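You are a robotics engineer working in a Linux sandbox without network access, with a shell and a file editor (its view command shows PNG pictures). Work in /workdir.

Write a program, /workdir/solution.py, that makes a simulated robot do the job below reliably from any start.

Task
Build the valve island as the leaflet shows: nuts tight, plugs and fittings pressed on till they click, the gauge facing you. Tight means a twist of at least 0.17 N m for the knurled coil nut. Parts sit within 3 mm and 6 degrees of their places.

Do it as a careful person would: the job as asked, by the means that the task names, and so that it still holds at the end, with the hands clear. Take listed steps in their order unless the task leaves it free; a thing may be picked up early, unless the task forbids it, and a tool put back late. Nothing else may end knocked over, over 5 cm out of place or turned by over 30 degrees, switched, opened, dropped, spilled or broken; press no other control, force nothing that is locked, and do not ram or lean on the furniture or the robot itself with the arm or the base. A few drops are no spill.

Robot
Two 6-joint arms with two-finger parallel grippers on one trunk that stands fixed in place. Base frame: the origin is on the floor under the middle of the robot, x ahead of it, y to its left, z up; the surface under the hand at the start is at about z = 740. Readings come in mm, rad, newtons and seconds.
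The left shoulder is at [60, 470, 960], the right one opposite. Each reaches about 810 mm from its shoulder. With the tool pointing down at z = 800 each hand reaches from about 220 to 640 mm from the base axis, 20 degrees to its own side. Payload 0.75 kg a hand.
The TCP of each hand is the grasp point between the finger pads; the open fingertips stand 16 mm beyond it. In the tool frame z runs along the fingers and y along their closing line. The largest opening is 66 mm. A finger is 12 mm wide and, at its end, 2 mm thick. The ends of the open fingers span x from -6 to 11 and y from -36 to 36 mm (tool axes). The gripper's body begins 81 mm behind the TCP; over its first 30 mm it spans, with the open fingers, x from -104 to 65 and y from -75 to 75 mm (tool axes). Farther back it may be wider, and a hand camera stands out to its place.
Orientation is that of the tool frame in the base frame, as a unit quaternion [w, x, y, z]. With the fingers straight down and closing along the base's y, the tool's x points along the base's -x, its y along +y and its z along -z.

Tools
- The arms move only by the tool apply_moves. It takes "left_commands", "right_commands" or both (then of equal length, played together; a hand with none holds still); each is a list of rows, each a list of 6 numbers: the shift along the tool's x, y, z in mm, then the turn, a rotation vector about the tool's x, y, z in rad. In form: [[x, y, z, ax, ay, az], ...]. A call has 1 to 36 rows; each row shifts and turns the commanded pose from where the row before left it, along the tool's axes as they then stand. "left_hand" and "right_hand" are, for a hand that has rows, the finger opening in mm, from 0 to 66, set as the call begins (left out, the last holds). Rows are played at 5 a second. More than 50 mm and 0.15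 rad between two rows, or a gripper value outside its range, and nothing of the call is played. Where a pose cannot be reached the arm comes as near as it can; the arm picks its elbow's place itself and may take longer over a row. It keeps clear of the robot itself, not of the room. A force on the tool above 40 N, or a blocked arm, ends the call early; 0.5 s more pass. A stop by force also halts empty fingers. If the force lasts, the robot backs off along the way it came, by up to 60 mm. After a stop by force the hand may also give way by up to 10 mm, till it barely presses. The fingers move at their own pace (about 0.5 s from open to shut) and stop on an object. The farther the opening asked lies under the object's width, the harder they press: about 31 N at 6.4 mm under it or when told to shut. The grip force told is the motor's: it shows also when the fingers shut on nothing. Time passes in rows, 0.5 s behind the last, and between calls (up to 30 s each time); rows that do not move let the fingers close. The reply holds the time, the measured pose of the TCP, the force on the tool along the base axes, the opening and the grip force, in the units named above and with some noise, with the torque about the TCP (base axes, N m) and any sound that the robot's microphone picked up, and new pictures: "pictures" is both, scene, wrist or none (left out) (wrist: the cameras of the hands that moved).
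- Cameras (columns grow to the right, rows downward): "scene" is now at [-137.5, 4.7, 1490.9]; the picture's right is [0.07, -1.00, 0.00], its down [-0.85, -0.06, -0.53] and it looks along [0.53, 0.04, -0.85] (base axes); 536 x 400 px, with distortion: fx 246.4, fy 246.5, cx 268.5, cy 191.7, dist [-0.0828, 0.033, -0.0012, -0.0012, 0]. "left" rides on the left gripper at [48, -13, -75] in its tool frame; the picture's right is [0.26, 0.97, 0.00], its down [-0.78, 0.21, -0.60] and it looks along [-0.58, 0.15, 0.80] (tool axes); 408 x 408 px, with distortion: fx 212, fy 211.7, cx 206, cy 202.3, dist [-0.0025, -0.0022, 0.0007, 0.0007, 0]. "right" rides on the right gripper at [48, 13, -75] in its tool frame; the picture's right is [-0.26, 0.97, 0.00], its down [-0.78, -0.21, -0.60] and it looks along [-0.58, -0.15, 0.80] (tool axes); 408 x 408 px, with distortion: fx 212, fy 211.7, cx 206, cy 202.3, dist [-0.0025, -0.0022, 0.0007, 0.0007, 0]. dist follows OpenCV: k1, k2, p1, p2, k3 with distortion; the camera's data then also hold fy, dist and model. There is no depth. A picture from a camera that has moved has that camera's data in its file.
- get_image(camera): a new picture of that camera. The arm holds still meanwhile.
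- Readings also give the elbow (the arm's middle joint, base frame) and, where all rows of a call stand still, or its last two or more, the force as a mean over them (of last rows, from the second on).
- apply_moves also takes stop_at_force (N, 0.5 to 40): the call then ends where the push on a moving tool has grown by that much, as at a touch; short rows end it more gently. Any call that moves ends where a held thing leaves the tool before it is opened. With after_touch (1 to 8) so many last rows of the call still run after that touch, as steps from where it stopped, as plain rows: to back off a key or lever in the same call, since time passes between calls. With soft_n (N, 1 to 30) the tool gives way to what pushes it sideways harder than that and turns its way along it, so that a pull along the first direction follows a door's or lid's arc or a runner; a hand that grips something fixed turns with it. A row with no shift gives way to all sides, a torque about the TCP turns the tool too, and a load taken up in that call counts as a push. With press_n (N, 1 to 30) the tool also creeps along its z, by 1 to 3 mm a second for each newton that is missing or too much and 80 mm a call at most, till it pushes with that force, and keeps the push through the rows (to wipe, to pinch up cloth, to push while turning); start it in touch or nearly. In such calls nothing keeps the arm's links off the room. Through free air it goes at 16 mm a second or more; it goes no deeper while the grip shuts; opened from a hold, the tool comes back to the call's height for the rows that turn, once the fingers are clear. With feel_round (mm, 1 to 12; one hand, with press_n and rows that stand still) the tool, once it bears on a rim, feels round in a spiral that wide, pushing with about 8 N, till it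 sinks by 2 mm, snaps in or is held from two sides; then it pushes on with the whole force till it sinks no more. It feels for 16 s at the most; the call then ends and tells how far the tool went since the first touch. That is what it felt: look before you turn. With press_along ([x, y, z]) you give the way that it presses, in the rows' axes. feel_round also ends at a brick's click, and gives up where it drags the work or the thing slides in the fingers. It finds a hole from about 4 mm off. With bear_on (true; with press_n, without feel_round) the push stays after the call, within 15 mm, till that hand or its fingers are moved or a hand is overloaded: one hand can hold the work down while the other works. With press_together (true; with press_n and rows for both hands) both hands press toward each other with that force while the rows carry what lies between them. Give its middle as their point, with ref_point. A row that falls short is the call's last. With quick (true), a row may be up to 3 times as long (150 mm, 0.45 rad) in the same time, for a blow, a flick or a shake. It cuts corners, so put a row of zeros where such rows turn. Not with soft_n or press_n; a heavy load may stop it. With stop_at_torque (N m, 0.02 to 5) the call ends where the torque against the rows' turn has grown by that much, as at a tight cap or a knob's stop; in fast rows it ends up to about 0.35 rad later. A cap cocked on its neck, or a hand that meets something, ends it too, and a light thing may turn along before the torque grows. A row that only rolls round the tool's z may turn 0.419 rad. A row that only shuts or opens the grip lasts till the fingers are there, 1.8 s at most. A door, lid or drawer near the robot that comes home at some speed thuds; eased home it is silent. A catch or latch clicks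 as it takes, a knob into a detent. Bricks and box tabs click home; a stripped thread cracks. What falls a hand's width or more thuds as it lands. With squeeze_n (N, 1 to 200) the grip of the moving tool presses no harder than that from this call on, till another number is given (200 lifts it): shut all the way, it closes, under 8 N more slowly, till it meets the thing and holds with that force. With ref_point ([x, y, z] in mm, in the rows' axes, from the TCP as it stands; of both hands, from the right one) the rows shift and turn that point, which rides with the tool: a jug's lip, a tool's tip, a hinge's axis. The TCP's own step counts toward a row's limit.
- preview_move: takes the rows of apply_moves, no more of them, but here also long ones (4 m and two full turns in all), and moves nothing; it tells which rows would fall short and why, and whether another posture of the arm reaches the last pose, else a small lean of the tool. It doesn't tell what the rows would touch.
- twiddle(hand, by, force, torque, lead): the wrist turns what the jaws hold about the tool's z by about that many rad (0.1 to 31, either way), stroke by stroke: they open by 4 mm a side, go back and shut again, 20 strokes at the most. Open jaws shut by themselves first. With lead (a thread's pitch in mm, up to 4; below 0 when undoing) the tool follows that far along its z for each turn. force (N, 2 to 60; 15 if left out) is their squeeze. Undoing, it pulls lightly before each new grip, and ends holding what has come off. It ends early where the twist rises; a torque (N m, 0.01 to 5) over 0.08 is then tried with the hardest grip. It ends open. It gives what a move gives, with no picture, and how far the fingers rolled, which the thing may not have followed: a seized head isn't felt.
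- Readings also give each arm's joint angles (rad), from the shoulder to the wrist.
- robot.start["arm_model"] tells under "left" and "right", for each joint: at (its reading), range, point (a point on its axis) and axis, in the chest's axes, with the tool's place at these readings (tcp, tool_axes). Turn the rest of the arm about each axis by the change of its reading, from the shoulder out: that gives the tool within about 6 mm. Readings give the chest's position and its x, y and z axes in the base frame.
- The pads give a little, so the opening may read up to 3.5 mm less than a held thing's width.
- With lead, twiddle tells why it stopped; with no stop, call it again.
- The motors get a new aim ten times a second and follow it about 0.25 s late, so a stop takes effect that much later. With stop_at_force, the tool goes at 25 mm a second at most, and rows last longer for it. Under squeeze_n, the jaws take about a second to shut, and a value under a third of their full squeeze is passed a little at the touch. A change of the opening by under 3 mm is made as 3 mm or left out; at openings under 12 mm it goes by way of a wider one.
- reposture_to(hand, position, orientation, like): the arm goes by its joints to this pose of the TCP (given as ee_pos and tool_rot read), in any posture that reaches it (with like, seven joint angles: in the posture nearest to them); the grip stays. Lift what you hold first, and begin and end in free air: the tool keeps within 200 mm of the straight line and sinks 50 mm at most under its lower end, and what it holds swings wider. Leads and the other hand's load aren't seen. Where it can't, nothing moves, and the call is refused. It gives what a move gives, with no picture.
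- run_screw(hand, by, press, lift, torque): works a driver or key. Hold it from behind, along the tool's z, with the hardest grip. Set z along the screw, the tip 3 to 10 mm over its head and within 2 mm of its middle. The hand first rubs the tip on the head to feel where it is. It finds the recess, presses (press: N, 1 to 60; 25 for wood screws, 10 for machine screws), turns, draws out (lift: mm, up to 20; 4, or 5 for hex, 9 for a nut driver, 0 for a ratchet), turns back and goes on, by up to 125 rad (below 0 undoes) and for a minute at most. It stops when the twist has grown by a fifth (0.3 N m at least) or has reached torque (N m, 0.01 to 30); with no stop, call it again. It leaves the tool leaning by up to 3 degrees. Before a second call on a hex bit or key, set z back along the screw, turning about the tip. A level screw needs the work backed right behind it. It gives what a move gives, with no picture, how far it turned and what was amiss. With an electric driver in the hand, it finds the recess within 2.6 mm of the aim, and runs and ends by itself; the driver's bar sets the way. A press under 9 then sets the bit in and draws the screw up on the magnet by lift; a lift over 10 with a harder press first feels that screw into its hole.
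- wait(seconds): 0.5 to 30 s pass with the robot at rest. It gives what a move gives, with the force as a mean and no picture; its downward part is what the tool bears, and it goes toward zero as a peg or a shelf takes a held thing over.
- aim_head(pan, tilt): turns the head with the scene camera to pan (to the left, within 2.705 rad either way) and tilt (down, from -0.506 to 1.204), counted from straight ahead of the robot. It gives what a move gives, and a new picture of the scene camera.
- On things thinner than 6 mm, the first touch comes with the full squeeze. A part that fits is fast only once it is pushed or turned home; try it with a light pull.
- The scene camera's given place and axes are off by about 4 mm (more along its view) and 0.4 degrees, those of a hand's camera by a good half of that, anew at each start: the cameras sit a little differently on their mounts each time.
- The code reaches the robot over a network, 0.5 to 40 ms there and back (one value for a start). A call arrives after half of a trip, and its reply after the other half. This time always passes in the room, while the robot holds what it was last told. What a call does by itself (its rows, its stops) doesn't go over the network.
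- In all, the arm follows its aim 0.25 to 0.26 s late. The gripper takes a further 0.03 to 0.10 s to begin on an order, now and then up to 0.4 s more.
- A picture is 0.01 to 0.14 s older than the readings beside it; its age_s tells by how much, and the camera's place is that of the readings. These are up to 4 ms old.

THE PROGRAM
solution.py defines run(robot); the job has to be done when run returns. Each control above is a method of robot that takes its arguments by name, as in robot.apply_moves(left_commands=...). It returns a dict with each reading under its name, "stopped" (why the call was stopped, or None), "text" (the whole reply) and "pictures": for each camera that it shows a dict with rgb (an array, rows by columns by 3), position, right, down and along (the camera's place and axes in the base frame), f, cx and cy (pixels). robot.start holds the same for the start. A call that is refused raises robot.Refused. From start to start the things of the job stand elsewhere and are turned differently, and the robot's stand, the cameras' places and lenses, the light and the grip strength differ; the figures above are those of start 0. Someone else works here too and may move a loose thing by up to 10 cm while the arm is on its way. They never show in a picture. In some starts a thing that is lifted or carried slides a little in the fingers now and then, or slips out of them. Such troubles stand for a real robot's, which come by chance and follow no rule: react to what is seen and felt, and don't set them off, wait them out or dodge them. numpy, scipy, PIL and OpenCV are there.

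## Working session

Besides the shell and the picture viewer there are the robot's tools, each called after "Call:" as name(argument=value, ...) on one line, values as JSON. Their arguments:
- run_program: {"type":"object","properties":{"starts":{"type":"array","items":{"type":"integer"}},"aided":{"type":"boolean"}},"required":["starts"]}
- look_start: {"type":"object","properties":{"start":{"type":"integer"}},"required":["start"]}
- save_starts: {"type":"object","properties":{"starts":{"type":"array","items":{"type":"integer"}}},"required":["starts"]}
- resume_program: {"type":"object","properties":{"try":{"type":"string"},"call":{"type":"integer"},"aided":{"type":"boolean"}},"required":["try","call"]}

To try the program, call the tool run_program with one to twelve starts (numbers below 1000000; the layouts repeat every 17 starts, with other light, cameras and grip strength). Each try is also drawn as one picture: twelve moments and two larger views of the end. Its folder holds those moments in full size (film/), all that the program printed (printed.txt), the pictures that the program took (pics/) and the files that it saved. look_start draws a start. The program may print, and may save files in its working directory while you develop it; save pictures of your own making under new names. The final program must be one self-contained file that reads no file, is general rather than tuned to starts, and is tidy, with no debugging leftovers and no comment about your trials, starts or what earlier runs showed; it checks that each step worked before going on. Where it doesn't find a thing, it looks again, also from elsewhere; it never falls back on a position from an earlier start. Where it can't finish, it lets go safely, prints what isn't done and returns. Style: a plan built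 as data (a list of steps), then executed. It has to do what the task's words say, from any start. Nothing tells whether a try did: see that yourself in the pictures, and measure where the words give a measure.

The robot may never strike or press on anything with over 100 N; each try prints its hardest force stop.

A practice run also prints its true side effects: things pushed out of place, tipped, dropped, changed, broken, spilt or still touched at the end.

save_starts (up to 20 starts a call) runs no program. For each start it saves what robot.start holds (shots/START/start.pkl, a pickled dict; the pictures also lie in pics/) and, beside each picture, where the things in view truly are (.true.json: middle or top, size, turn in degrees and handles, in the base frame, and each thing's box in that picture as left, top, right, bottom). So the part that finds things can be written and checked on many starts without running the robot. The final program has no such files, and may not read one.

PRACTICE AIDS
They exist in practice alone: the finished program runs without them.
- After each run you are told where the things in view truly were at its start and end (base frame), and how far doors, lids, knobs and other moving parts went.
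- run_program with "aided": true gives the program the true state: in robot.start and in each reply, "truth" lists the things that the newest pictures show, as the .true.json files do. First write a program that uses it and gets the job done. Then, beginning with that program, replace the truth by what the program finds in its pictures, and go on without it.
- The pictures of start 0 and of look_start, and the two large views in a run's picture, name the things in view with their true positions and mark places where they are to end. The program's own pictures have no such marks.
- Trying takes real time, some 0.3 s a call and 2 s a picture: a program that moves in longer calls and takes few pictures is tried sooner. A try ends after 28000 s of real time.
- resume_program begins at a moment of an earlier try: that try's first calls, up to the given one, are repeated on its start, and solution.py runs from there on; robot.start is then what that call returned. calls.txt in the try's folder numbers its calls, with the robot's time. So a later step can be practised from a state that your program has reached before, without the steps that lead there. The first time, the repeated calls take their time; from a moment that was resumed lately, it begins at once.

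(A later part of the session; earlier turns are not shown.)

```bash
cd /workdir && ls && wc -l src/*.py dev/*.py && cat src/a_geom.py src/b_parts.py
```

```text
dev
pics
runs
shots
solution.py
src
start0
tmp
   207 src/a_geom.py
   113 src/b_parts.py
   241 src/c_view.py
   230 src/d_arm.py
   166 src/e_bench.py
    61 dev/base.py
     5 dev/build.py
    78 dev/bundle.py
    67 dev/cal.py
    23 dev/e1.py
    15 dev/e2.py
    40 dev/e3.py
    57 dev/e4.py
    51 dev/fcal.py
    33 dev/kcal.py
    14 dev/kin.py
    22 dev/lib.py
    16 dev/mont.py
    59 dev/pmodels.py
    36 dev/sv.py
    34 dev/util.py
    62 dev/x1.py
    13 dev/x2.py
    32 dev/x3.py
    17 dev/x4.py
    17 dev/x5.py
    33 dev/x6.py
    21 dev/x7.py
    38 dev/x8.py
    23 dev/x9.py
   129 dev/xb.py
  1953 total
import copy
import functools
import itertools
import math
from collections import namedtuple

import cv2
import numpy as np
from scipy.spatial import ConvexHull
from scipy.spatial.transform import Rotation

# ---------------------------------------------------------------- frames

X, Y, Z = np.eye(3)


def unit(v):
    return v / np.maximum(np.linalg.norm(v, axis=-1, keepdims=True), 1e-12)


def rot(vector):
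    """Rotation matrix of a rotation vector in radians."""
    return Rotation.from_rotvec(vector).as_matrix()


def rotvec(matrix):
    return Rotation.from_matrix(matrix).as_rotvec()


def frame(position=(0, 0, 0), rotation=None):
    T = np.eye(4)
    T[:3, 3] = position
    if rotation is not None:
        T[:3, :3] = rotation
    return T


def shift(x=0.0, y=0.0, z=0.0):
    return frame((x, y, z))


def hinge(axis, angle):
    """Turn about the x, y or z axis (0, 1, 2) by an angle in radians."""
    T = np.eye(4)
    i, j = (axis + 1) % 3, (axis + 2) % 3
    T[i, i] = T[j, j] = math.cos(angle)
    T[j, i] = math.sin(angle)
    T[i, j] = -T[j, i]
    return T


def turn(axis, degrees):
    return hinge(int(axis.argmax()), math.radians(degrees))


def inv(T):
    return frame(-T[:3, :3].T @ T[:3, 3], T[:3, :3].T)


def apply(T, points):
    return np.asarray(points, float) @ T[:3, :3].T + T[:3, 3]


def twist(T):
    """Shift (mm) and rotation vector (rad) of a frame, as six numbers."""
    return np.r_[T[:3, 3], rotvec(T[:3, :3])]


def untwist(six):
    return frame(six[:3], rot(six[3:]))


def gap(A, B):
    """Distance (mm) and angle (degrees) between two frames."""
    cos = (np.trace(A[:3, :3].T @ B[:3, :3]) - 1) / 2
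    return np.linalg.norm(A[:3, 3] - B[:3, 3]), np.degrees(np.arccos(np.clip(cos, -1, 1)))


def blend(A, B, share):
    """The frame part of the way from A to B."""
    return A @ untwist(share * twist(inv(A) @ B))


def heading(T):
    """Direction of a frame's x axis seen from above, in degrees."""
    return np.degrees(np.arctan2(T[1, 0], T[0, 0]))


def slant(T):
    """Angle of a frame's z axis from the vertical, in degrees."""
    return np.degrees(np.arccos(np.clip(T[2, 2], -1, 1)))


def about(pivot, motion, T):
    """A frame after a motion that is given along the axes of a pivot."""
    return pivot @ motion @ inv(pivot) @ T


def ease(share):
    return (1 - np.cos(np.pi * np.clip(share, 0, 1))) / 2


# ---------------------------------------------------------------- shapes

class Solid:
    """A convex piece: bounding planes, and points along its sharp edges."""

    def __init__(self, corners, colour, points, tangents, barrel=None):
        planes = ConvexHull(corners).equations
        planes = planes[np.unique(planes.round(4) + 0.0, axis=0, return_index=True)[1]]
        self.normals, self.offsets = planes[:, :3], -planes[:, 3]
        self.centre = (corners.min(0) + corners.max(0)) / 2
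        self.radius = np.linalg.norm(corners - self.centre, axis=1).max()
        self.corners, self.colour = corners, np.array(colour, float)
        self.points, self.tangents, self.barrel = points, tangents, barrel

    def moved(self, T):
        twin, R = copy.copy(self), T[:3, :3]
        twin.centre, twin.corners, twin.points = (apply(T, p) for p in (self.centre, self.corners, self.points))
        twin.normals, twin.tangents = self.normals @ R.T, self.tangents @ R.T
        twin.offsets = self.offsets + twin.normals @ T[:3, 3]
        twin.barrel = self.barrel and (*apply(T, self.barrel[:2]), *self.barrel[2:])
        return twin

    def outline(self, eye):
        """Edge points and their tangents, with a barrel's contour as seen from the eye."""
        if self.barrel is None:
            return self.points, self.tangents
        start, end, r0, r1 = self.barrel
        axis = unit(end - start)
        toward = eye - start - axis * ((eye - start) @ axis)
        distance = np.linalg.norm(toward)
        level = r0 + (r1 - r0) * ((eye - start) @ axis) / np.linalg.norm(end - start)
        cos = np.clip(level / max(distance, 1e-6), -1, 1)
        toward = unit(toward)
        sides = [cos * toward + s * np.sqrt(1 - cos * cos) * np.cross(axis, toward) for s in (1, -1)]
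        points, tangents = along_lines([(start + r0 * n, end + r1 * n) for n in sides])
        return np.vstack([self.points, points]), np.vstack([self.tangents, tangents])


def along_lines(lines, spacing=1.5):
    points, tangents = [np.zeros((0, 3))], [np.zeros((0, 3))]
    for a, b in lines:
        count = int(np.linalg.norm(b - a) / spacing + 0.37)
        points.append(a + np.outer((np.arange(count) + 0.5) / max(count, 1), b - a))
        tangents.append(np.tile(unit(b - a), (count, 1)))
    return np.vstack(points), np.vstack(tangents)


def box(x0, x1, y0, y1, z0, z1, colour, spacing=1.5):
    corners = np.array([(x, y, z) for x in (x0, x1) for y in (y0, y1) for z in (z0, z1)], float)
    thin = [bit for bit, size in ((4, x1 - x0), (2, y1 - y0), (1, z1 - z0)) if abs(size) < 0.5]
    lines = [(corners[i], corners[i | bit]) for bit in (1, 2, 4) for i in range(8)
             if not i & bit and all(i & t for t in thin)]
    return Solid(corners, colour, *along_lines(lines, spacing))


def rod(start, end, radius, colour, end_radius=None, rims=(0, 1)):
    start, end = np.array(start, float), np.array(end, float)
    radii = (radius, radius if end_radius is None else end_radius)
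    axis = unit(end - start)
    u = unit(np.cross(axis, X if abs(axis[0]) < 0.9 else Y))

    def ring(count):
        angles = np.arange(count) * 2 * np.pi / count
        return np.outer(np.cos(angles), u) + np.outer(np.sin(angles), np.cross(axis, u))

    corners = np.vstack([start + radii[0] * ring(20), end + radii[1] * ring(20)])
    spokes = ring(int(np.clip(radius * 4.2 + 0.37, 12, 60)))
    if np.linalg.norm(end - start) < 0.5:
        rims = (1,)
    points = np.vstack([np.zeros((0, 3))] + [(start, end)[i] + radii[i] * spokes for i in rims])
    return Solid(corners, colour, points, np.tile(np.cross(axis, spokes), (len(rims), 1)), (start, end) + radii)


def post(x, y, z0, z1, radius, colour, **more):
    return rod((x, y, z0), (x, y, z1), radius, colour, **more)


def lump(corners, colour, lines=()):
    corners = np.array(corners, float)
    return Solid(corners, colour, *along_lines([(corners[i], corners[j]) for i, j in lines]))


def cast(bodies, eye, rays):
    """First hit of unit rays on (shape, pose) bodies: distance, number of the solid (-1 for
    none) and surface normal."""
    depth, struck = np.full(len(rays), 1e4), np.full(len(rays), -1)
    normal = np.tile(Z, (len(rays), 1))
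    number = -1
    for shape, pose in bodies:
        origin, directions = apply(inv(pose), eye), rays @ pose[:3, :3]
        for number, solid in enumerate(shape, number + 1):
            offset = solid.centre - origin
            ahead = directions @ offset
            near = np.flatnonzero((offset @ offset - ahead ** 2 < solid.radius ** 2) & (ahead > -solid.radius))
            if not len(near):
                continue
            slope = directions[near] @ solid.normals.T
            slope[np.abs(slope) < 1e-9] = 1e-9
            reach = (solid.offsets - solid.normals @ origin) / slope
            entering = np.where(slope < 0, reach, -np.inf)
            enter, leave = entering.max(1), np.where(slope > 0, reach, np.inf).min(1)
            hit = (enter < leave) & (enter > 0) & (enter < depth[near])
            depth[near[hit]], struck[near[hit]] = enter[hit], number
            normal[near[hit]] = solid.normals[entering[hit].argmax(1)] @ pose[:3, :3].T
    return depth, struck, normal


# ---------------------------------------------------------------- the things of the job
# Each shape stands as it will on the island: x away from the robot, y to the left, z up.

TABLE = 740.0
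BLACK, DARK, HOLE, GREY = (42, 42, 42), (62, 62, 63), (5, 5, 5), (162, 162, 165)
STEEL, ALUMINIUM, BRASS, BRONZE = (150, 150, 150), (185, 184, 183), (182, 155, 84), (160, 103, 48)
WOOD, WHITE, ORANGE, RING = (220, 155, 92), (220, 218, 215), (250, 160, 70), (70, 135, 215)
MAT = (160, 180, 167)
TINTS = {"blue": (80, 122, 195), "green": (88, 160, 112), "red": (213, 93, 85)}

STATIONS = {"blue": 55.0, "green": 0.0, "red": -55.0}
PORTS = {"rear left": (22, 105), "front left": (-22, 105), "rear right": (26, -105), "front right": (-26, -105)}
BLOCK_HOLES = [(x, y, 7) for x in (-28, 28) for y in (-35, 35)]
DECK, POST_X, TAB_X = 27.6, 14.0, -19.0
PORT_TOP, VALVE_TOP, LEDGE_TOP, COIL_TOP, POST_TOP = 11.6, 26.0, 37.2, 56.0, 67.3


def disc(x, y, z, radius, colour):
    return post(x, y, z - 0.1, z + 0.05, radius, colour)


def manifold_shape():
    """The origin is in the middle of the deck."""
    shape = [box(-44.2, 44, -124.5, 124.5, -DECK, 0, ALUMINIUM, 2.5)]
    shape += [box(-11.6, 11.6, y - 11, y + 11, -DECK, 4.2 - DECK, ALUMINIUM) for y in (-135.6, 135.6)]
    for colour, y in STATIONS.items():
        shape += [box(-24.6, 30.8, y - 12.9, y + 12.9, -0.1, 0.1, DARK),
                  box(-30.8, -24.6, y - 12.9, y + 12.9, -0.1, 0.1, TINTS[colour]),
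                  box(-44.3, -44.1, y - 21, y + 21, -23.6, -6.9, TINTS[colour]),
                  post(POST_X, y, 0, POST_TOP, 4.1, STEEL, rims=(1,)),
                  post(-18, y, 0, 27.9, 2.4, STEEL, rims=(1,))]
    for x, y in PORTS.values():
        shape += [post(x, y, 0, PORT_TOP - 2, 7.7, BRASS, rims=(0,)),
                  post(x, y, PORT_TOP - 2, PORT_TOP, 7.8, RING, rims=(1,)),
                  disc(x, y, PORT_TOP, 4.3, (70, 60, 40))]
    return shape


def valve_shape(colour):
    """The origin is at the foot of the large hole."""
    return [box(-46, 18, -14, 14, 0, 26, TINTS[colour]), disc(0, 0, 26, 4.5, HOLE), disc(-32, 0, 26, 2.75, HOLE),
            box(-46.1, -45.9, -12, 12, 13.6, 24, WHITE), rod((-45.9, 0, 7.5), (-46.2, 0, 7.5), 3, (190, 180, 70))]


SHAPES = {
    "manifold": manifold_shape(),
    "block": [box(-49.8, 49.8, -64.8, 64.8, 0, 18.3, WOOD, 2.5)],
    "coil": [box(-14.8, 15, -14, 14, 0, 30, DARK), box(-45.8, -14.8, -13.9, 13.9, 0, 10.8, DARK),
             disc(0, 0, 30, 4.5, HOLE), box(-36.3, -29.5, -5.7, 5.7, 10.8, 17.5, BRASS)],
    "nut": [post(0, 0, 0, 15.2, 11.2, BRASS)],
    "plug": [box(-10.7, 10.7, -10.6, 10.6, 0, 27.5, GREY), rod((-10.7, 0, 18.1), (-16.8, 0, 18.1), 6.6, BLACK),
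             rod((-16.8, 0, 18.1), (-20.6, 0, 18.1), 4.9, BLACK), post(0, 0, 27.5, 28.3, 2.3, ORANGE, rims=(1,))],
    "silencer": [post(0, 0, 11, 46, 7.75, BRONZE, end_radius=6.8), post(0, 0, 0, 11, 4, BRONZE, rims=(0,))],
    "elbow": [post(0, 0, 11, 35, 7.1, BLACK, rims=(0,)), rod((0, 0, 27.9), (0, -18.3, 27.9), 7.2, BLACK, rims=(1,)),
              rod((0, -18.3, 27.9), (0, -21.1, 27.9), 6.6, RING, rims=(1,)), post(0, 0, 0, 11, 4, BLACK, rims=(0,))],
    "gauge": [rod((9.5, 0, 42), (-9.5, 0, 42), 20, BLACK), rod((-9.4, 0, 42), (-9.6, 0, 42), 17.8, WHITE),
              box(-5.8, 5.8, -5.8, 5.8, 11, 24, BRONZE), post(0, 0, 0, 11, 4, BRONZE, rims=(0,))],
}
SHAPES.update({colour + " valve": valve_shape(colour) for colour in TINTS})

# How a part is handled. rests: the directions of its own that can point up when it lies loose.
# grips: (point, closing axis, width, drawback). mouth: how far above its seat it starts to engage.
# joint: how it goes home. round: whether its turn about z makes no difference.
Kind = namedtuple("Kind", "rests grips mouth joint round")
ANY_FACE = (Z, -X, X, Y, -Y, -Z)
KINDS = {
    "coil": Kind((Z, -X, Y, -Y, -Z), [((-1, 0, 18), Y, 27.6, 0), ((-6, 0, 23), Y, 27.6, 0.6), ((0, 0, 15), Z, 30, 0)],
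                 POST_TOP - VALVE_TOP, "slide", False),
    "nut": Kind((Z, X, -Z), [((0, 0, 8.5), Y, 22.6, 0)], POST_TOP - COIL_TOP, "thread", True),
    "plug": Kind((Z, -X, Y, -Y, -Z), [((0, 0, 17), Y, 21.2, 0), ((0, 0, 14), Z, 28, 0)], 6.5, "snap", False),
    "silencer": Kind((X, -Z), [((0, 0, 31), Y, 14.4, 0)], 11, "snap", True),
    "elbow": Kind((X, -X), [((0, -7, 28), Y, 27.8, 0)], 11, "snap", False),
    "gauge": Kind((-X, X), [((0, 0, 42), Y, 39.5, 0)], 11, "snap", False),
}
KINDS.update({colour + " valve": Kind(
    ANY_FACE, [((-5, 0, 17), Y, 27.8, 0), ((-5, 0, 21), Y, 27.8, 0.6), ((-15, 0, 19), Y, 27.8, 1.2),
               ((-30, 0, 20), Y, 27.8, 5), ((9, 0, 20), Y, 27.8, 4), ((-14, 0, 13), Z, 26, 0)],
    POST_TOP, "slide", False) for colour in TINTS})
FITTINGS = ("silencer", "elbow", "gauge")


@functools.lru_cache(maxsize=None)
def corners_of(kind):
    return np.vstack([solid.corners for solid in SHAPES[kind]])


def middle_of(kind):
    return (corners_of(kind).min(0) + corners_of(kind).max(0)) / 2


def resting(kind, up):
    """The pose of a thing that lies over the origin, with the given direction of its own pointing up."""
    tipped = frame(rotation=rot(np.cross(up, Z) * np.pi / 2 if up[2] > -1 else Y * np.pi))
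    x, y, _ = apply(tipped, middle_of(kind))
    return shift(-x, -y, -apply(tipped, corners_of(kind))[:, 2].min()) @ tipped


@functools.lru_cache(maxsize=200)
def finger_shape(opening):
    """Both fingers in the tool frame."""
    shape = []
    for side in (1, -1):
        def out(y):
            return side * (opening / 2 + y)

        blade = [(x, out(y), 16.2) for y in (-0.1, 1.7) for x in (8.4, -1.5)]
        blade += [(23, out(6.05), -50), (-24.6, out(6.05), -50), (22.1, out(28.7), -50), (-24.6, out(28.7), -50)]
        shape += [lump(blade, BLACK, [(0, 1), (1, 5), (2, 6)]),
                  rod((16.2, out(7), -49), (16.2, out(25.5), -49), 10.6, BLACK, rims=()),
                  lump(list(itertools.product((-20, 19), (out(7), out(25.7)), (-81, -50))), BLACK)]
    return shape
```

```bash
cd /workdir && cat src/c_view.py src/d_arm.py
```

```text
# ---------------------------------------------------------------- fitting models to pictures

def tone(colour):
    return np.log(np.asarray(colour) + 10.0)


def chroma(tones):
    return tones - tones.mean(-1, keepdims=True)


def resembles(tones, colour):
    """Whether balanced tones could show a surface of this colour, lit or in shade, and not the mat."""
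    off = tones - tone(colour)
    apart = np.linalg.norm(chroma(tone(colour) - tone(MAT)), axis=-1)
    return ((np.linalg.norm(chroma(off), axis=-1) < np.clip(0.6 * apart, 0.04, 0.3))
            & (np.abs(off.mean(-1) + 0.15) < 0.7))


class View:
    """A picture together with the pose of its camera."""

    def __init__(self, picture, pose=None):
        self.rgb = picture["rgb"].astype(np.float32)
        self.soft = cv2.GaussianBlur(self.rgb, (0, 0), 0.7)
        self.focal = np.array([picture["f"], picture.get("fy", picture["f"])])
        self.centre = np.array([picture["cx"], picture["cy"]])
        self.dist = np.array(picture.get("dist", np.zeros(5)), float)
        self.pose = self.told_pose(picture) if pose is None else pose
        self.tones = None

    @staticmethod
    def told_pose(picture):
        axes = np.array([picture["right"], picture["down"], picture["along"]]).T
        return frame(picture["position"], rot(rotvec(axes)))

    def project(self, points):
        local = apply(inv(self.pose), points)
        depth = np.maximum(local[..., 2], 1e-3)
        x, y = np.clip(local[..., 0] / depth, -2, 2), np.clip(local[..., 1] / depth, -2, 2)
        k1, k2, p1, p2, k3 = self.dist
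        r2 = x * x + y * y
        gain = 1 + r2 * (k1 + r2 * (k2 + r2 * k3))
        bent = np.stack([x * gain + 2 * p1 * x * y + p2 * (r2 + 2 * x * x),
                         y * gain + p1 * (r2 + 2 * y * y) + 2 * p2 * x * y], -1)
        return bent * self.focal + self.centre

    def rays(self, pixels):
        plain = (np.reshape(pixels, (-1, 1, 2)) - self.centre) / self.focal
        plain = cv2.undistortPoints(plain, np.eye(3), self.dist).reshape(-1, 2)
        return unit(np.c_[plain, np.ones(len(plain))]) @ self.pose[:3, :3].T

    def inside(self, pixels, margin=4):
        height, width = self.rgb.shape[:2]
        return np.all((pixels > margin) & (pixels < (width - 1 - margin, height - 1 - margin)), axis=-1)

    def sample(self, pixels, image=None):
        pixels = pixels.astype(np.float32)
        return cv2.remap(self.soft if image is None else image, pixels[..., 0], pixels[..., 1],
                         cv2.INTER_LINEAR, borderMode=cv2.BORDER_REPLICATE)

    def onto(self, pixels, height):
        """Where the pixels' rays meet a level plane."""
        rays, eye = self.rays(pixels), self.pose[:3, 3]
        return eye + rays * (height - eye[2]) / np.minimum(rays[:, 2:], -1e-3)

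    def lattice(self, step):
        height, width = self.rgb.shape[:2]
        return np.stack(np.meshgrid(np.arange(0.0, width, step), np.arange(0.0, height, step)), -1)

    def covered(self, bodies):
        """Mask of the pixels on or next to the bodies."""
        pixels = self.lattice(3)
        hit = cast(bodies, self.pose[:3, 3], self.rays(pixels))[1].reshape(pixels.shape[:2]) >= 0
        mask = np.kron(hit, np.ones((3, 3), np.uint8))[:self.rgb.shape[0], :self.rgb.shape[1]]
        return cv2.dilate(mask, np.ones((7, 7)), anchor=(2, 2)) > 0

    def balance(self, shown):
        """Take the light's colour and the exposure out of the picture, given pixels that are mostly mat."""
        levels = np.log(cv2.GaussianBlur(self.rgb, (0, 0), 1.0) + 10)
        samples = self.sample(shown[None], levels)[0]
        mat = np.median(samples, 0)
        for width in (0.08, 0.04):
            alike = (np.linalg.norm(chroma(samples - mat), axis=1) < width) & ((samples - mat).mean(1) > -0.5)
            mat = np.median(samples[alike], 0) if alike.any() else mat
        self.tones = (levels - mat + tone(MAT)).astype(np.float32)

    def across(self, points, tangents):
        """Pixels of edge points, and the unit normals of the edges in the picture."""
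        pixels = self.project(points)
        along = unit(self.project(points + 0.1 * tangents) - pixels)
        return pixels, along[..., ::-1] * (1, -1)


def visible_edges(view, shape, pose, others=()):
    """The shape's edge points that show cleanly: points and tangents in its own frame, the step
    of colour expected across each (zero where only shading makes it), and their indices."""
    eye = view.pose[:3, 3]
    outlines = [solid.outline(apply(inv(pose), eye)) for solid in shape]
    points, tangents = (np.vstack(part) for part in zip(*outlines))
    world = apply(pose, points)
    pixels, normals = view.across(world, tangents @ pose[:3, :3].T)
    index = np.flatnonzero(view.inside(pixels) & ((world - eye) @ view.pose[:3, 2] > 5))
    if not len(index):
        return points[:0], tangents[:0], points[:0], index
    bodies = [(shape, pose), *others]
    rays = view.rays(pixels[index] + np.array([-2.2, -0.7, 0.7, 2.2, 0])[:, None, None] * normals[index])
    depth, struck, facing = (a.reshape(5, len(index), *a.shape[1:]) for a in cast(bodies, eye, rays))
    colour = np.array([solid.colour for body, _ in bodies for solid in body] + [MAT])[struck]
    own = struck == np.repeat(np.arange(len(shape)), [len(o[0]) for o in outlines])[index]
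    distance = np.linalg.norm(world[index] - eye, axis=1)

    def differ(i, j):
        return (np.abs(colour[i] - colour[j]).max(1) > 1) | ((facing[i] * facing[j]).sum(1) < 0.6)

    keep = (depth[4] > distance - 1) & own[1:3].any(0) & (own | (depth > distance - 4)).all(0)
    keep &= (differ(1, 2) | (np.abs(depth[1] - depth[2]) > 6)) & ~differ(0, 1) & ~differ(2, 3)
    shade = np.log(colour * (0.75 + 0.25 * np.clip(facing[..., 2:], 0, 1)) + 20)
    contrast = shade[2] - shade[1]
    sure = np.abs(contrast.mean(1)) > 0.6
    tinted = np.linalg.norm(chroma(contrast), axis=1) > 0.25
    expected = np.where(sure[:, None], unit(contrast), np.where(tinted[:, None], unit(chroma(contrast)), 0))
    index = index[keep]
    return points[index], tangents[index], expected[keep], index


def edge_response(gradient, level, expected):
    """How well a colour gradient agrees with the expected step, relative to the brightness."""
    signed = (gradient * expected).sum(-1)
    plain = np.sqrt((gradient ** 2).sum(-1))
    return np.where(np.abs(expected).sum(-1) > 0, signed, plain) / (level + 25)


def find_edges(view, pixels, normals, expected, reach):
    """Offset (px) along each normal to the best edge within reach, and that edge's strength."""
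    steps = np.arange(-reach - 1.5, reach + 1.6, 0.5)
    line = pixels[:, None] + steps[:, None] * normals[:, None]
    side = (normals[:, ::-1] * (1, -1))[:, None]
    profile = sum(view.sample(line + k * side) for k in (-1, 0, 1)) / 3
    gradient = profile[:, 4:] - profile[:, :-4]
    response = edge_response(gradient, profile.mean((1, 2))[:, None], expected[:, None])
    before, here, after = response[:, :-2], response[:, 1:-1], response[:, 2:]
    steps = steps[3:-3]
    peaks = np.where((here >= before) & (here > after) & (here > 0), here, 0)
    best = (np.sqrt(peaks) * np.exp(-0.5 * (steps / (0.8 * reach)) ** 2)).argmax(1)
    rows = np.arange(len(pixels))
    a, b, c = before[rows, best], here[rows, best], after[rows, best]
    fine = np.clip(0.5 * (a - c) / np.minimum(a - 2 * b + c, -1e-9), -0.5, 0.5)
    return steps[best] + 0.5 * fine, peaks[rows, best]


class Fit:
    """A fitted pose, the share and number of edge points that agree with it, and what the
    picture alone tells about it (an information matrix along the pivot's axes)."""

    def __init__(self, pose, share=0.0, count=0, information=None):
        self.pose, self.share, self.count = pose, share, count
        self.information = np.zeros((6, 6)) if information is None else information


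def fit(view, shape, pose, sigma, others=(), reaches=(6, 4, 3, 2, 2), pivot=None, prior=None):
    """Refine a shape's pose on the picture's edges. sigma is the doubt about the prior pose
    (mm, degrees) along the axes of pivot. The share of edge points that agree rates the result."""
    prior = pose if prior is None else prior
    pivot = prior if pivot is None else pivot
    sigma = np.r_[sigma[:3], np.radians(sigma[3:])]
    state = twist(inv(pivot) @ pose @ inv(prior) @ pivot)

    def placed(six):
        return about(pivot, untwist(six), prior)

    for number, reach in enumerate(reaches):
        pose = placed(state)
        if number % 2 == 0:
            points, tangents, expected, _ = visible_edges(view, shape, pose, others)
        if len(points) < 8:
            return Fit(pose)
        pixels, normals = view.across(apply(pose, points), tangents @ pose[:3, :3].T)
        offset, strength = find_edges(view, pixels, normals, expected, reach)
        nudges = np.diag([1e-2] * 3 + [1e-4] * 3)
        slopes = np.stack([((view.project(apply(placed(state + d), points)) - pixels) * normals).sum(1) / d.max()
                           for d in nudges], 1)
        trust = np.clip((strength - 0.02) / 0.15, 0, 1)
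        change = np.zeros(6)
        for width in np.geomspace(reach, max(0.2 * reach, 0.5), 6):
            weight = trust / (1 + ((offset - slopes @ change) / width) ** 2) ** 2 / (0.6 + 0.2 * reach) ** 2
            information = (slopes.T * weight) @ slopes
            change = np.linalg.solve(information + np.diag(sigma ** -2.0),
                                     (slopes.T * weight) @ offset - state / sigma ** 2)
        state = state + change
    agree = (np.abs(offset - slopes @ change) < 1.0) & (strength > 0.04)
    return Fit(placed(state), agree.mean(), int(agree.sum()), information)


def likeness(view, shape, pose, others=()):
    """The share of the shape's visible surface that has the right colour, and the share that is visible."""
    corners = view.project(apply(pose, np.vstack([solid.corners for solid in shape])))
    pixels = np.stack(np.meshgrid(*np.linspace(corners.min(0), corners.max(0), 24).T), -1).reshape(-1, 2)
    rays, eye = view.rays(pixels), view.pose[:3, 3]
    depth, struck, _ = cast([(shape, pose)], eye, rays)
    shown = (struck >= 0) & view.inside(pixels, 1) & (depth < cast(others, eye, rays)[0] + 1)
    if not shown.any():
        return 0.0, 0.0
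    colours = np.array([solid.colour for solid in shape])[struck[shown]]
    return resembles(view.sample(pixels[None, shown], view.tones)[0], colours).mean(), shown.sum() / (struck >= 0).sum()


def sweep(view, shape, poses, moves, others=(), blur=1.5, keep=3):
    """Coarse search: every pose, shifted by every move; the best few that lie apart."""
    image = cv2.GaussianBlur(view.rgb, (0, 0), blur)
    slopes = [cv2.Sobel(image, cv2.CV_32F, *order) * blur / 4 for order in ((1, 0), (0, 1))]
    level = cv2.GaussianBlur(view.rgb.mean(2), (0, 0), 3)
    found = []
    for pose in poses:
        points, tangents, expected, _ = visible_edges(view, shape, pose, others)
        if len(points) < 8:
            continue
        every = slice(None, None, 1 + len(points) // 250)
        world = apply(pose, points[every])
        normals = view.across(world, tangents[every] @ pose[:3, :3].T)[1]
        pixels = view.project(world + moves[:, None])
        du, dv = (view.sample(pixels, s) for s in slopes)
        brightness = view.sample(pixels, level)
        response = edge_response(du * normals[:, :1] + dv * normals[:, 1:], brightness, expected[every])
        stray = edge_response(dv * normals[:, :1] - du * normals[:, 1:], brightness, np.zeros(3))
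        score = (np.tanh((response - stray) / 0.2) * view.inside(pixels)).sum(1) / (len(world) + 15)
        for i in np.argsort(-score)[:4 * keep]:
            found.append((score[i], shift(*moves[i]) @ pose))
    best = []
    for _, pose in sorted(found, key=lambda entry: -entry[0]):
        if all(np.linalg.norm(twist(inv(other) @ pose) * [1, 1, 1, 20, 20, 20]) > 5 for other in best):
            best.append(pose)
            if len(best) == keep:
                break
    return best


def grid(x, y, step, z=0.0):
    axes = [np.arange(-(r // step), r // step + 1) * step for r in (x, y, z)]
    return np.stack(np.meshgrid(*axes), -1).reshape(-1, 3).astype(float)


# ---------------------------------------------------------------- the arms

PAD = np.array([3.4, 0, 13.0])  # where the fingers touch what they hold, in the tool frame


class Trouble(Exception):
    """A step did not go as planned."""


class Link:
    """The robot, its newest readings and the sounds heard."""

    def __init__(self, robot):
        self.robot, self.reading, self.sounds = robot, robot.start, []

    def call(self, tool, **arguments):
        try:
            reply = getattr(self.robot, tool)(**arguments)
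        except self.robot.Refused as refusal:
            raise Trouble(f"the robot refused a move: {refusal}")
        if "left_ee_pos" in reply:
            self.reading = reply
        self.sounds += [line for line in reply.get("text", "").splitlines() if line.startswith("sound")]
        return reply

    def picture(self, camera):
        return self.call("get_image", camera=camera)["pictures"][camera]


class Arm:
    """One arm. Its pose is the true one: the readings, corrected by what its camera has seen."""

    UPPER, BEND, FORE, HAND = math.hypot(300, 59.55), math.atan2(59.55, 300), 300.0, 199.75
    LIMITS = np.array([(-3.05, -1.81, 0.04, -3.05, -1.83, -3.05), (3.05, 1.22, 3.1, 3.05, 2.19, 3.05)])
    STIFFNESS = np.array([260, 260, 260, 115, 115, 115]) * 1000.0
    # Doubt about the joints' zeros, their flexing, the shoulder's place, the camera's mount, and
    # what is left over at any one pose.
    DOUBT = np.r_[0.03, 0.02, 0.02, 0.05, 0.04, 0.04, [0.01] * 3, 8, 8, 3, [3.0] * 3, [0.004] * 3,
                  [0.5] * 3, [0.003] * 3]

    def __init__(self, link, name):
        self.link, self.name = link, name
        self.side = 1 if name == "right" else -1
        self.shoulder = np.array([60, -470 * self.side, 960.0])
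        self.told_mount = inv(self.read_pose()) @ View.told_pose(link.reading["pictures"][name])
        self.errors, self.covariance = np.zeros(len(self.DOUBT)), np.diag(self.DOUBT ** 2)
        self.aim, self.command, self.bearing = self.joints, self.joints, np.zeros(6)

    # -- kinematics

    def chain(self, q):
        """The frames of shoulder, elbow, wrist and tool."""
        s = self.side
        shoulder = frame(self.shoulder) @ hinge(2, s * q[0]) @ hinge(1, q[1])
        elbow = shoulder @ shift(59.55, 0, 300) @ hinge(1, q[2])
        wrist = elbow @ shift(z=self.FORE) @ hinge(2, s * q[3]) @ hinge(1, q[4])
        return shoulder, elbow, wrist, wrist @ hinge(2, s * q[5]) @ shift(z=self.HAND)

    def forward(self, q):
        return self.chain(q)[3]

    def inverse(self, T):
        """Joint angles for a tool pose, or None beyond the arm's length."""
        w = T[:3, 3] - self.HAND * T[:3, 2] - self.shoulder
        cos = (w @ w - self.UPPER ** 2 - self.FORE ** 2) / (2 * self.UPPER * self.FORE)
        if abs(cos) > 1:
            return None
        bend, waist = math.acos(cos), math.atan2(w[1], w[0])
        lift = (math.atan2(math.hypot(w[0], w[1]), w[2]) - self.BEND
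                - math.atan2(self.FORE * math.sin(bend), self.UPPER + self.FORE * cos))
        M = (hinge(2, waist) @ hinge(1, lift + bend + self.BEND))[:3, :3].T @ T[:3, :3]
        return np.array([self.side * waist, lift, bend + self.BEND, self.side * math.atan2(M[1, 2], M[0, 2]),
                         math.acos(min(M[2, 2], 1)), self.side * math.atan2(M[2, 1], -M[2, 0])])

    def true_pose(self, q, errors=None):
        e = self.errors if errors is None else errors
        shoulder, elbow, wrist, tool = self.chain(q)
        lever = [(tool[:3, 3] - joint[:3, 3]) @ np.cross(Z, joint[:3, 1]) / -500 for joint in (shoulder, elbow, wrist)]
        bent = q + e[:6]
        bent[[1, 2, 4]] += e[6:9] * lever
        return frame(e[9:12]) @ self.forward(bent) @ untwist(e[18:24])

    def solve(self, T):
        """The readings at which the tool truly has this pose, or None."""
        aim = T
        for _ in range(3):
            q = self.inverse(aim)
            if q is None:
                return None
            aim = aim @ inv(self.true_pose(q)) @ T
        return self.inverse(aim)

    def jacobian(self, q, point):
        """Motion of a point of the tool, and turn of the tool, for each joint's turn."""
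        shoulder, elbow, wrist, tool = self.chain(q)
        axes = np.array([self.side * Z, shoulder[:3, 1], elbow[:3, 1], self.side * elbow[:3, 2], wrist[:3, 1],
                         self.side * wrist[:3, 2]])
        pivots = np.array([f[:3, 3] for f in (shoulder, shoulder, elbow, wrist, wrist, wrist)])
        return np.vstack([np.cross(axes, apply(tool, point) - pivots).T, axes.T])

    # -- readings

    def read(self, key):
        return np.array(self.link.reading[f"{self.name}_{key}"], float)

    def read_pose(self):
        w, x, y, z = self.read("tool_rot")
        told = Rotation.from_quat([x, y, z, w]).as_matrix()
        reckoned = self.forward(np.delete(self.read("joint angles"), 2))[:3, :3]
        return frame(self.read("ee_pos"), told @ rot(0.6 * rotvec(told.T @ reckoned)))

    @property
    def joints(self):
        q = np.delete(self.read("joint angles"), 2)
        miss = self.read("ee_pos") - self.forward(q)[:3, 3]
        slopes = self.jacobian(q, np.zeros(3))[:3]
        return q + slopes.T @ np.linalg.solve(slopes @ slopes.T + 100 ** 2 * np.eye(3), miss)

    @property
    def pose(self):
        return self.true_pose(self.joints)

    @property
    def opening(self):
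        return float(self.read("gripper_width"))

    # -- the camera, and calibration by it

    def mount(self, errors=None):
        return self.told_mount @ untwist((self.errors if errors is None else errors)[12:18])

    def fingers(self):
        return finger_shape(round(self.opening, 1)), self.pose

    def view(self, picture=None):
        return View(self.link.picture(self.name) if picture is None else picture, self.pose @ self.mount())

    def forget_local_error(self):
        self.errors[18:], self.covariance[18:], self.covariance[:, 18:] = 0, 0, 0
        self.covariance[18:, 18:] = np.diag(self.DOUBT[18:] ** 2)

    def learn(self, miss_at, information):
        """Kalman update. miss_at gives, for a set of errors, the miss that a picture has measured."""
        nudges = np.diag(self.DOUBT * 1e-3)
        errors = self.errors
        for _ in range(2):
            miss = miss_at(errors)
            slopes = np.stack([(miss_at(errors + d) - miss) / d.max() for d in nudges], 1)
            noise = np.linalg.inv(information + np.diag([1e-4] * 3 + [1.0] * 3))
            gain = self.covariance @ slopes.T @ np.linalg.inv(slopes @ self.covariance @ slopes.T + noise)
            errors = self.errors - gain @ (miss + slopes @ (self.errors - errors))
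        self.errors, self.covariance = errors, self.covariance - gain @ slopes @ self.covariance

    def calibrate_mount(self, view):
        """Find where the camera sits, from the outline of the open fingers."""
        shape, tool = self.fingers()
        seen = fit(view, shape, tool, (3, 3, 3, 0.25, 0.25, 0.25), reaches=(12, 10, 8, 6, 4, 3, 2, 2))
        if seen.share > 0.6:
            in_camera = inv(view.pose) @ seen.pose
            self.learn(lambda e: twist(inv(self.mount(e) @ in_camera)), seen.information / 4)
        return seen.share > 0.6

    # -- motion

    def play(self, commands, opening=None, **options):
        """Send joint commands as rows. Returns why the motion was stopped, or None."""
        rows, last = [], self.command
        for q in commands:
            span = twist(inv(self.forward(last)) @ self.forward(q))
            count = math.ceil(max(np.linalg.norm(span[:3]) / 42, np.linalg.norm(span[3:]) / 0.145,
                                  np.abs(q - last).max() / 0.35, 1e-9))
            poses = [self.forward(last + (q - last) * k / count) for k in range(count + 1)]
            rows += [twist(inv(a) @ b).tolist() for a, b in zip(poses, poses[1:])]
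            last = q
        if opening is not None:
            options[self.name + "_hand"] = float(opening)
        for first in range(0, len(rows), 36):
            reply = self.link.call("apply_moves", **{self.name + "_commands": rows[first:first + 36]}, **options)
            if reply["stopped"]:
                self.aim, self.command, self.bearing = self.joints, self.joints, np.zeros(6)
                return reply["stopped"]
        self.command = last
        return None

    def anchor(self):
        """Make the commanded pose a known one, without moving; for free air only."""
        self.aim, self.bearing = self.joints, np.zeros(6)
        q = self.lead(self.aim)
        tool = self.forward(q)
        x, y, z, w = Rotation.from_matrix(tool[:3, :3]).as_quat()
        self.link.call("reposture_to", hand=self.name, position=tool[:3, 3].tolist(), orientation=[w, x, y, z],
                       like=np.insert(q, 2, 0).tolist())
        self.command = q

    def lead(self, q):
        """The command that brings the soft joints to q, against their sag and their friction."""
        lever = self.jacobian(q, (0, 0, -120))[2] / -500
        lever[1] += 0.3 * math.sin(q[1] + self.BEND)
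        sag = lever * (0, 17, 17, 37, 40, 0)
        friction = np.array([4.8, 2 + 9.3 * lever[1], 7, 3, 1.8, 5.3])
        return q + (self.bearing * friction - sag) / 1000

    def follow(self, path, push=0.0, stir=0.0, **options):
        """Go through these joint angles, pushing down with so many newtons and stirring the wrist
        by so many millimetres on the way."""
        commands = []
        for number, q in enumerate(path, 1):
            self.bearing = np.clip(self.bearing + (q - self.aim) / 0.002, -1, 1)
            command = self.lead(q) - push * self.jacobian(q, PAD)[2] / self.STIFFNESS
            if stir and number < len(path):
                command[3:5] += stir / self.HAND * np.array([math.sin(1.3 * number) / math.sin(q[4]),
                                                             math.cos(1.3 * number)])
            commands.append(command)
            self.aim = q
        return self.play(commands, **options)

    def line(self, goal, step=12.0, start=None):
        """Joint angles along the straight way to a pose."""
        start = self.pose if start is None else start
        distance, angle = gap(start, goal)
        count = math.ceil(max(distance / step, 3 * angle / step, 1e-9))
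        path = [self.solve(blend(start, goal, k / count)) for k in range(1, count + 1)]
        if any(q is None for q in path):
            raise Trouble(f"out of the {self.name} arm's reach")
        return path

    def grip(self, opening, **options):
        self.play([self.command] * 2, opening, **options)
```

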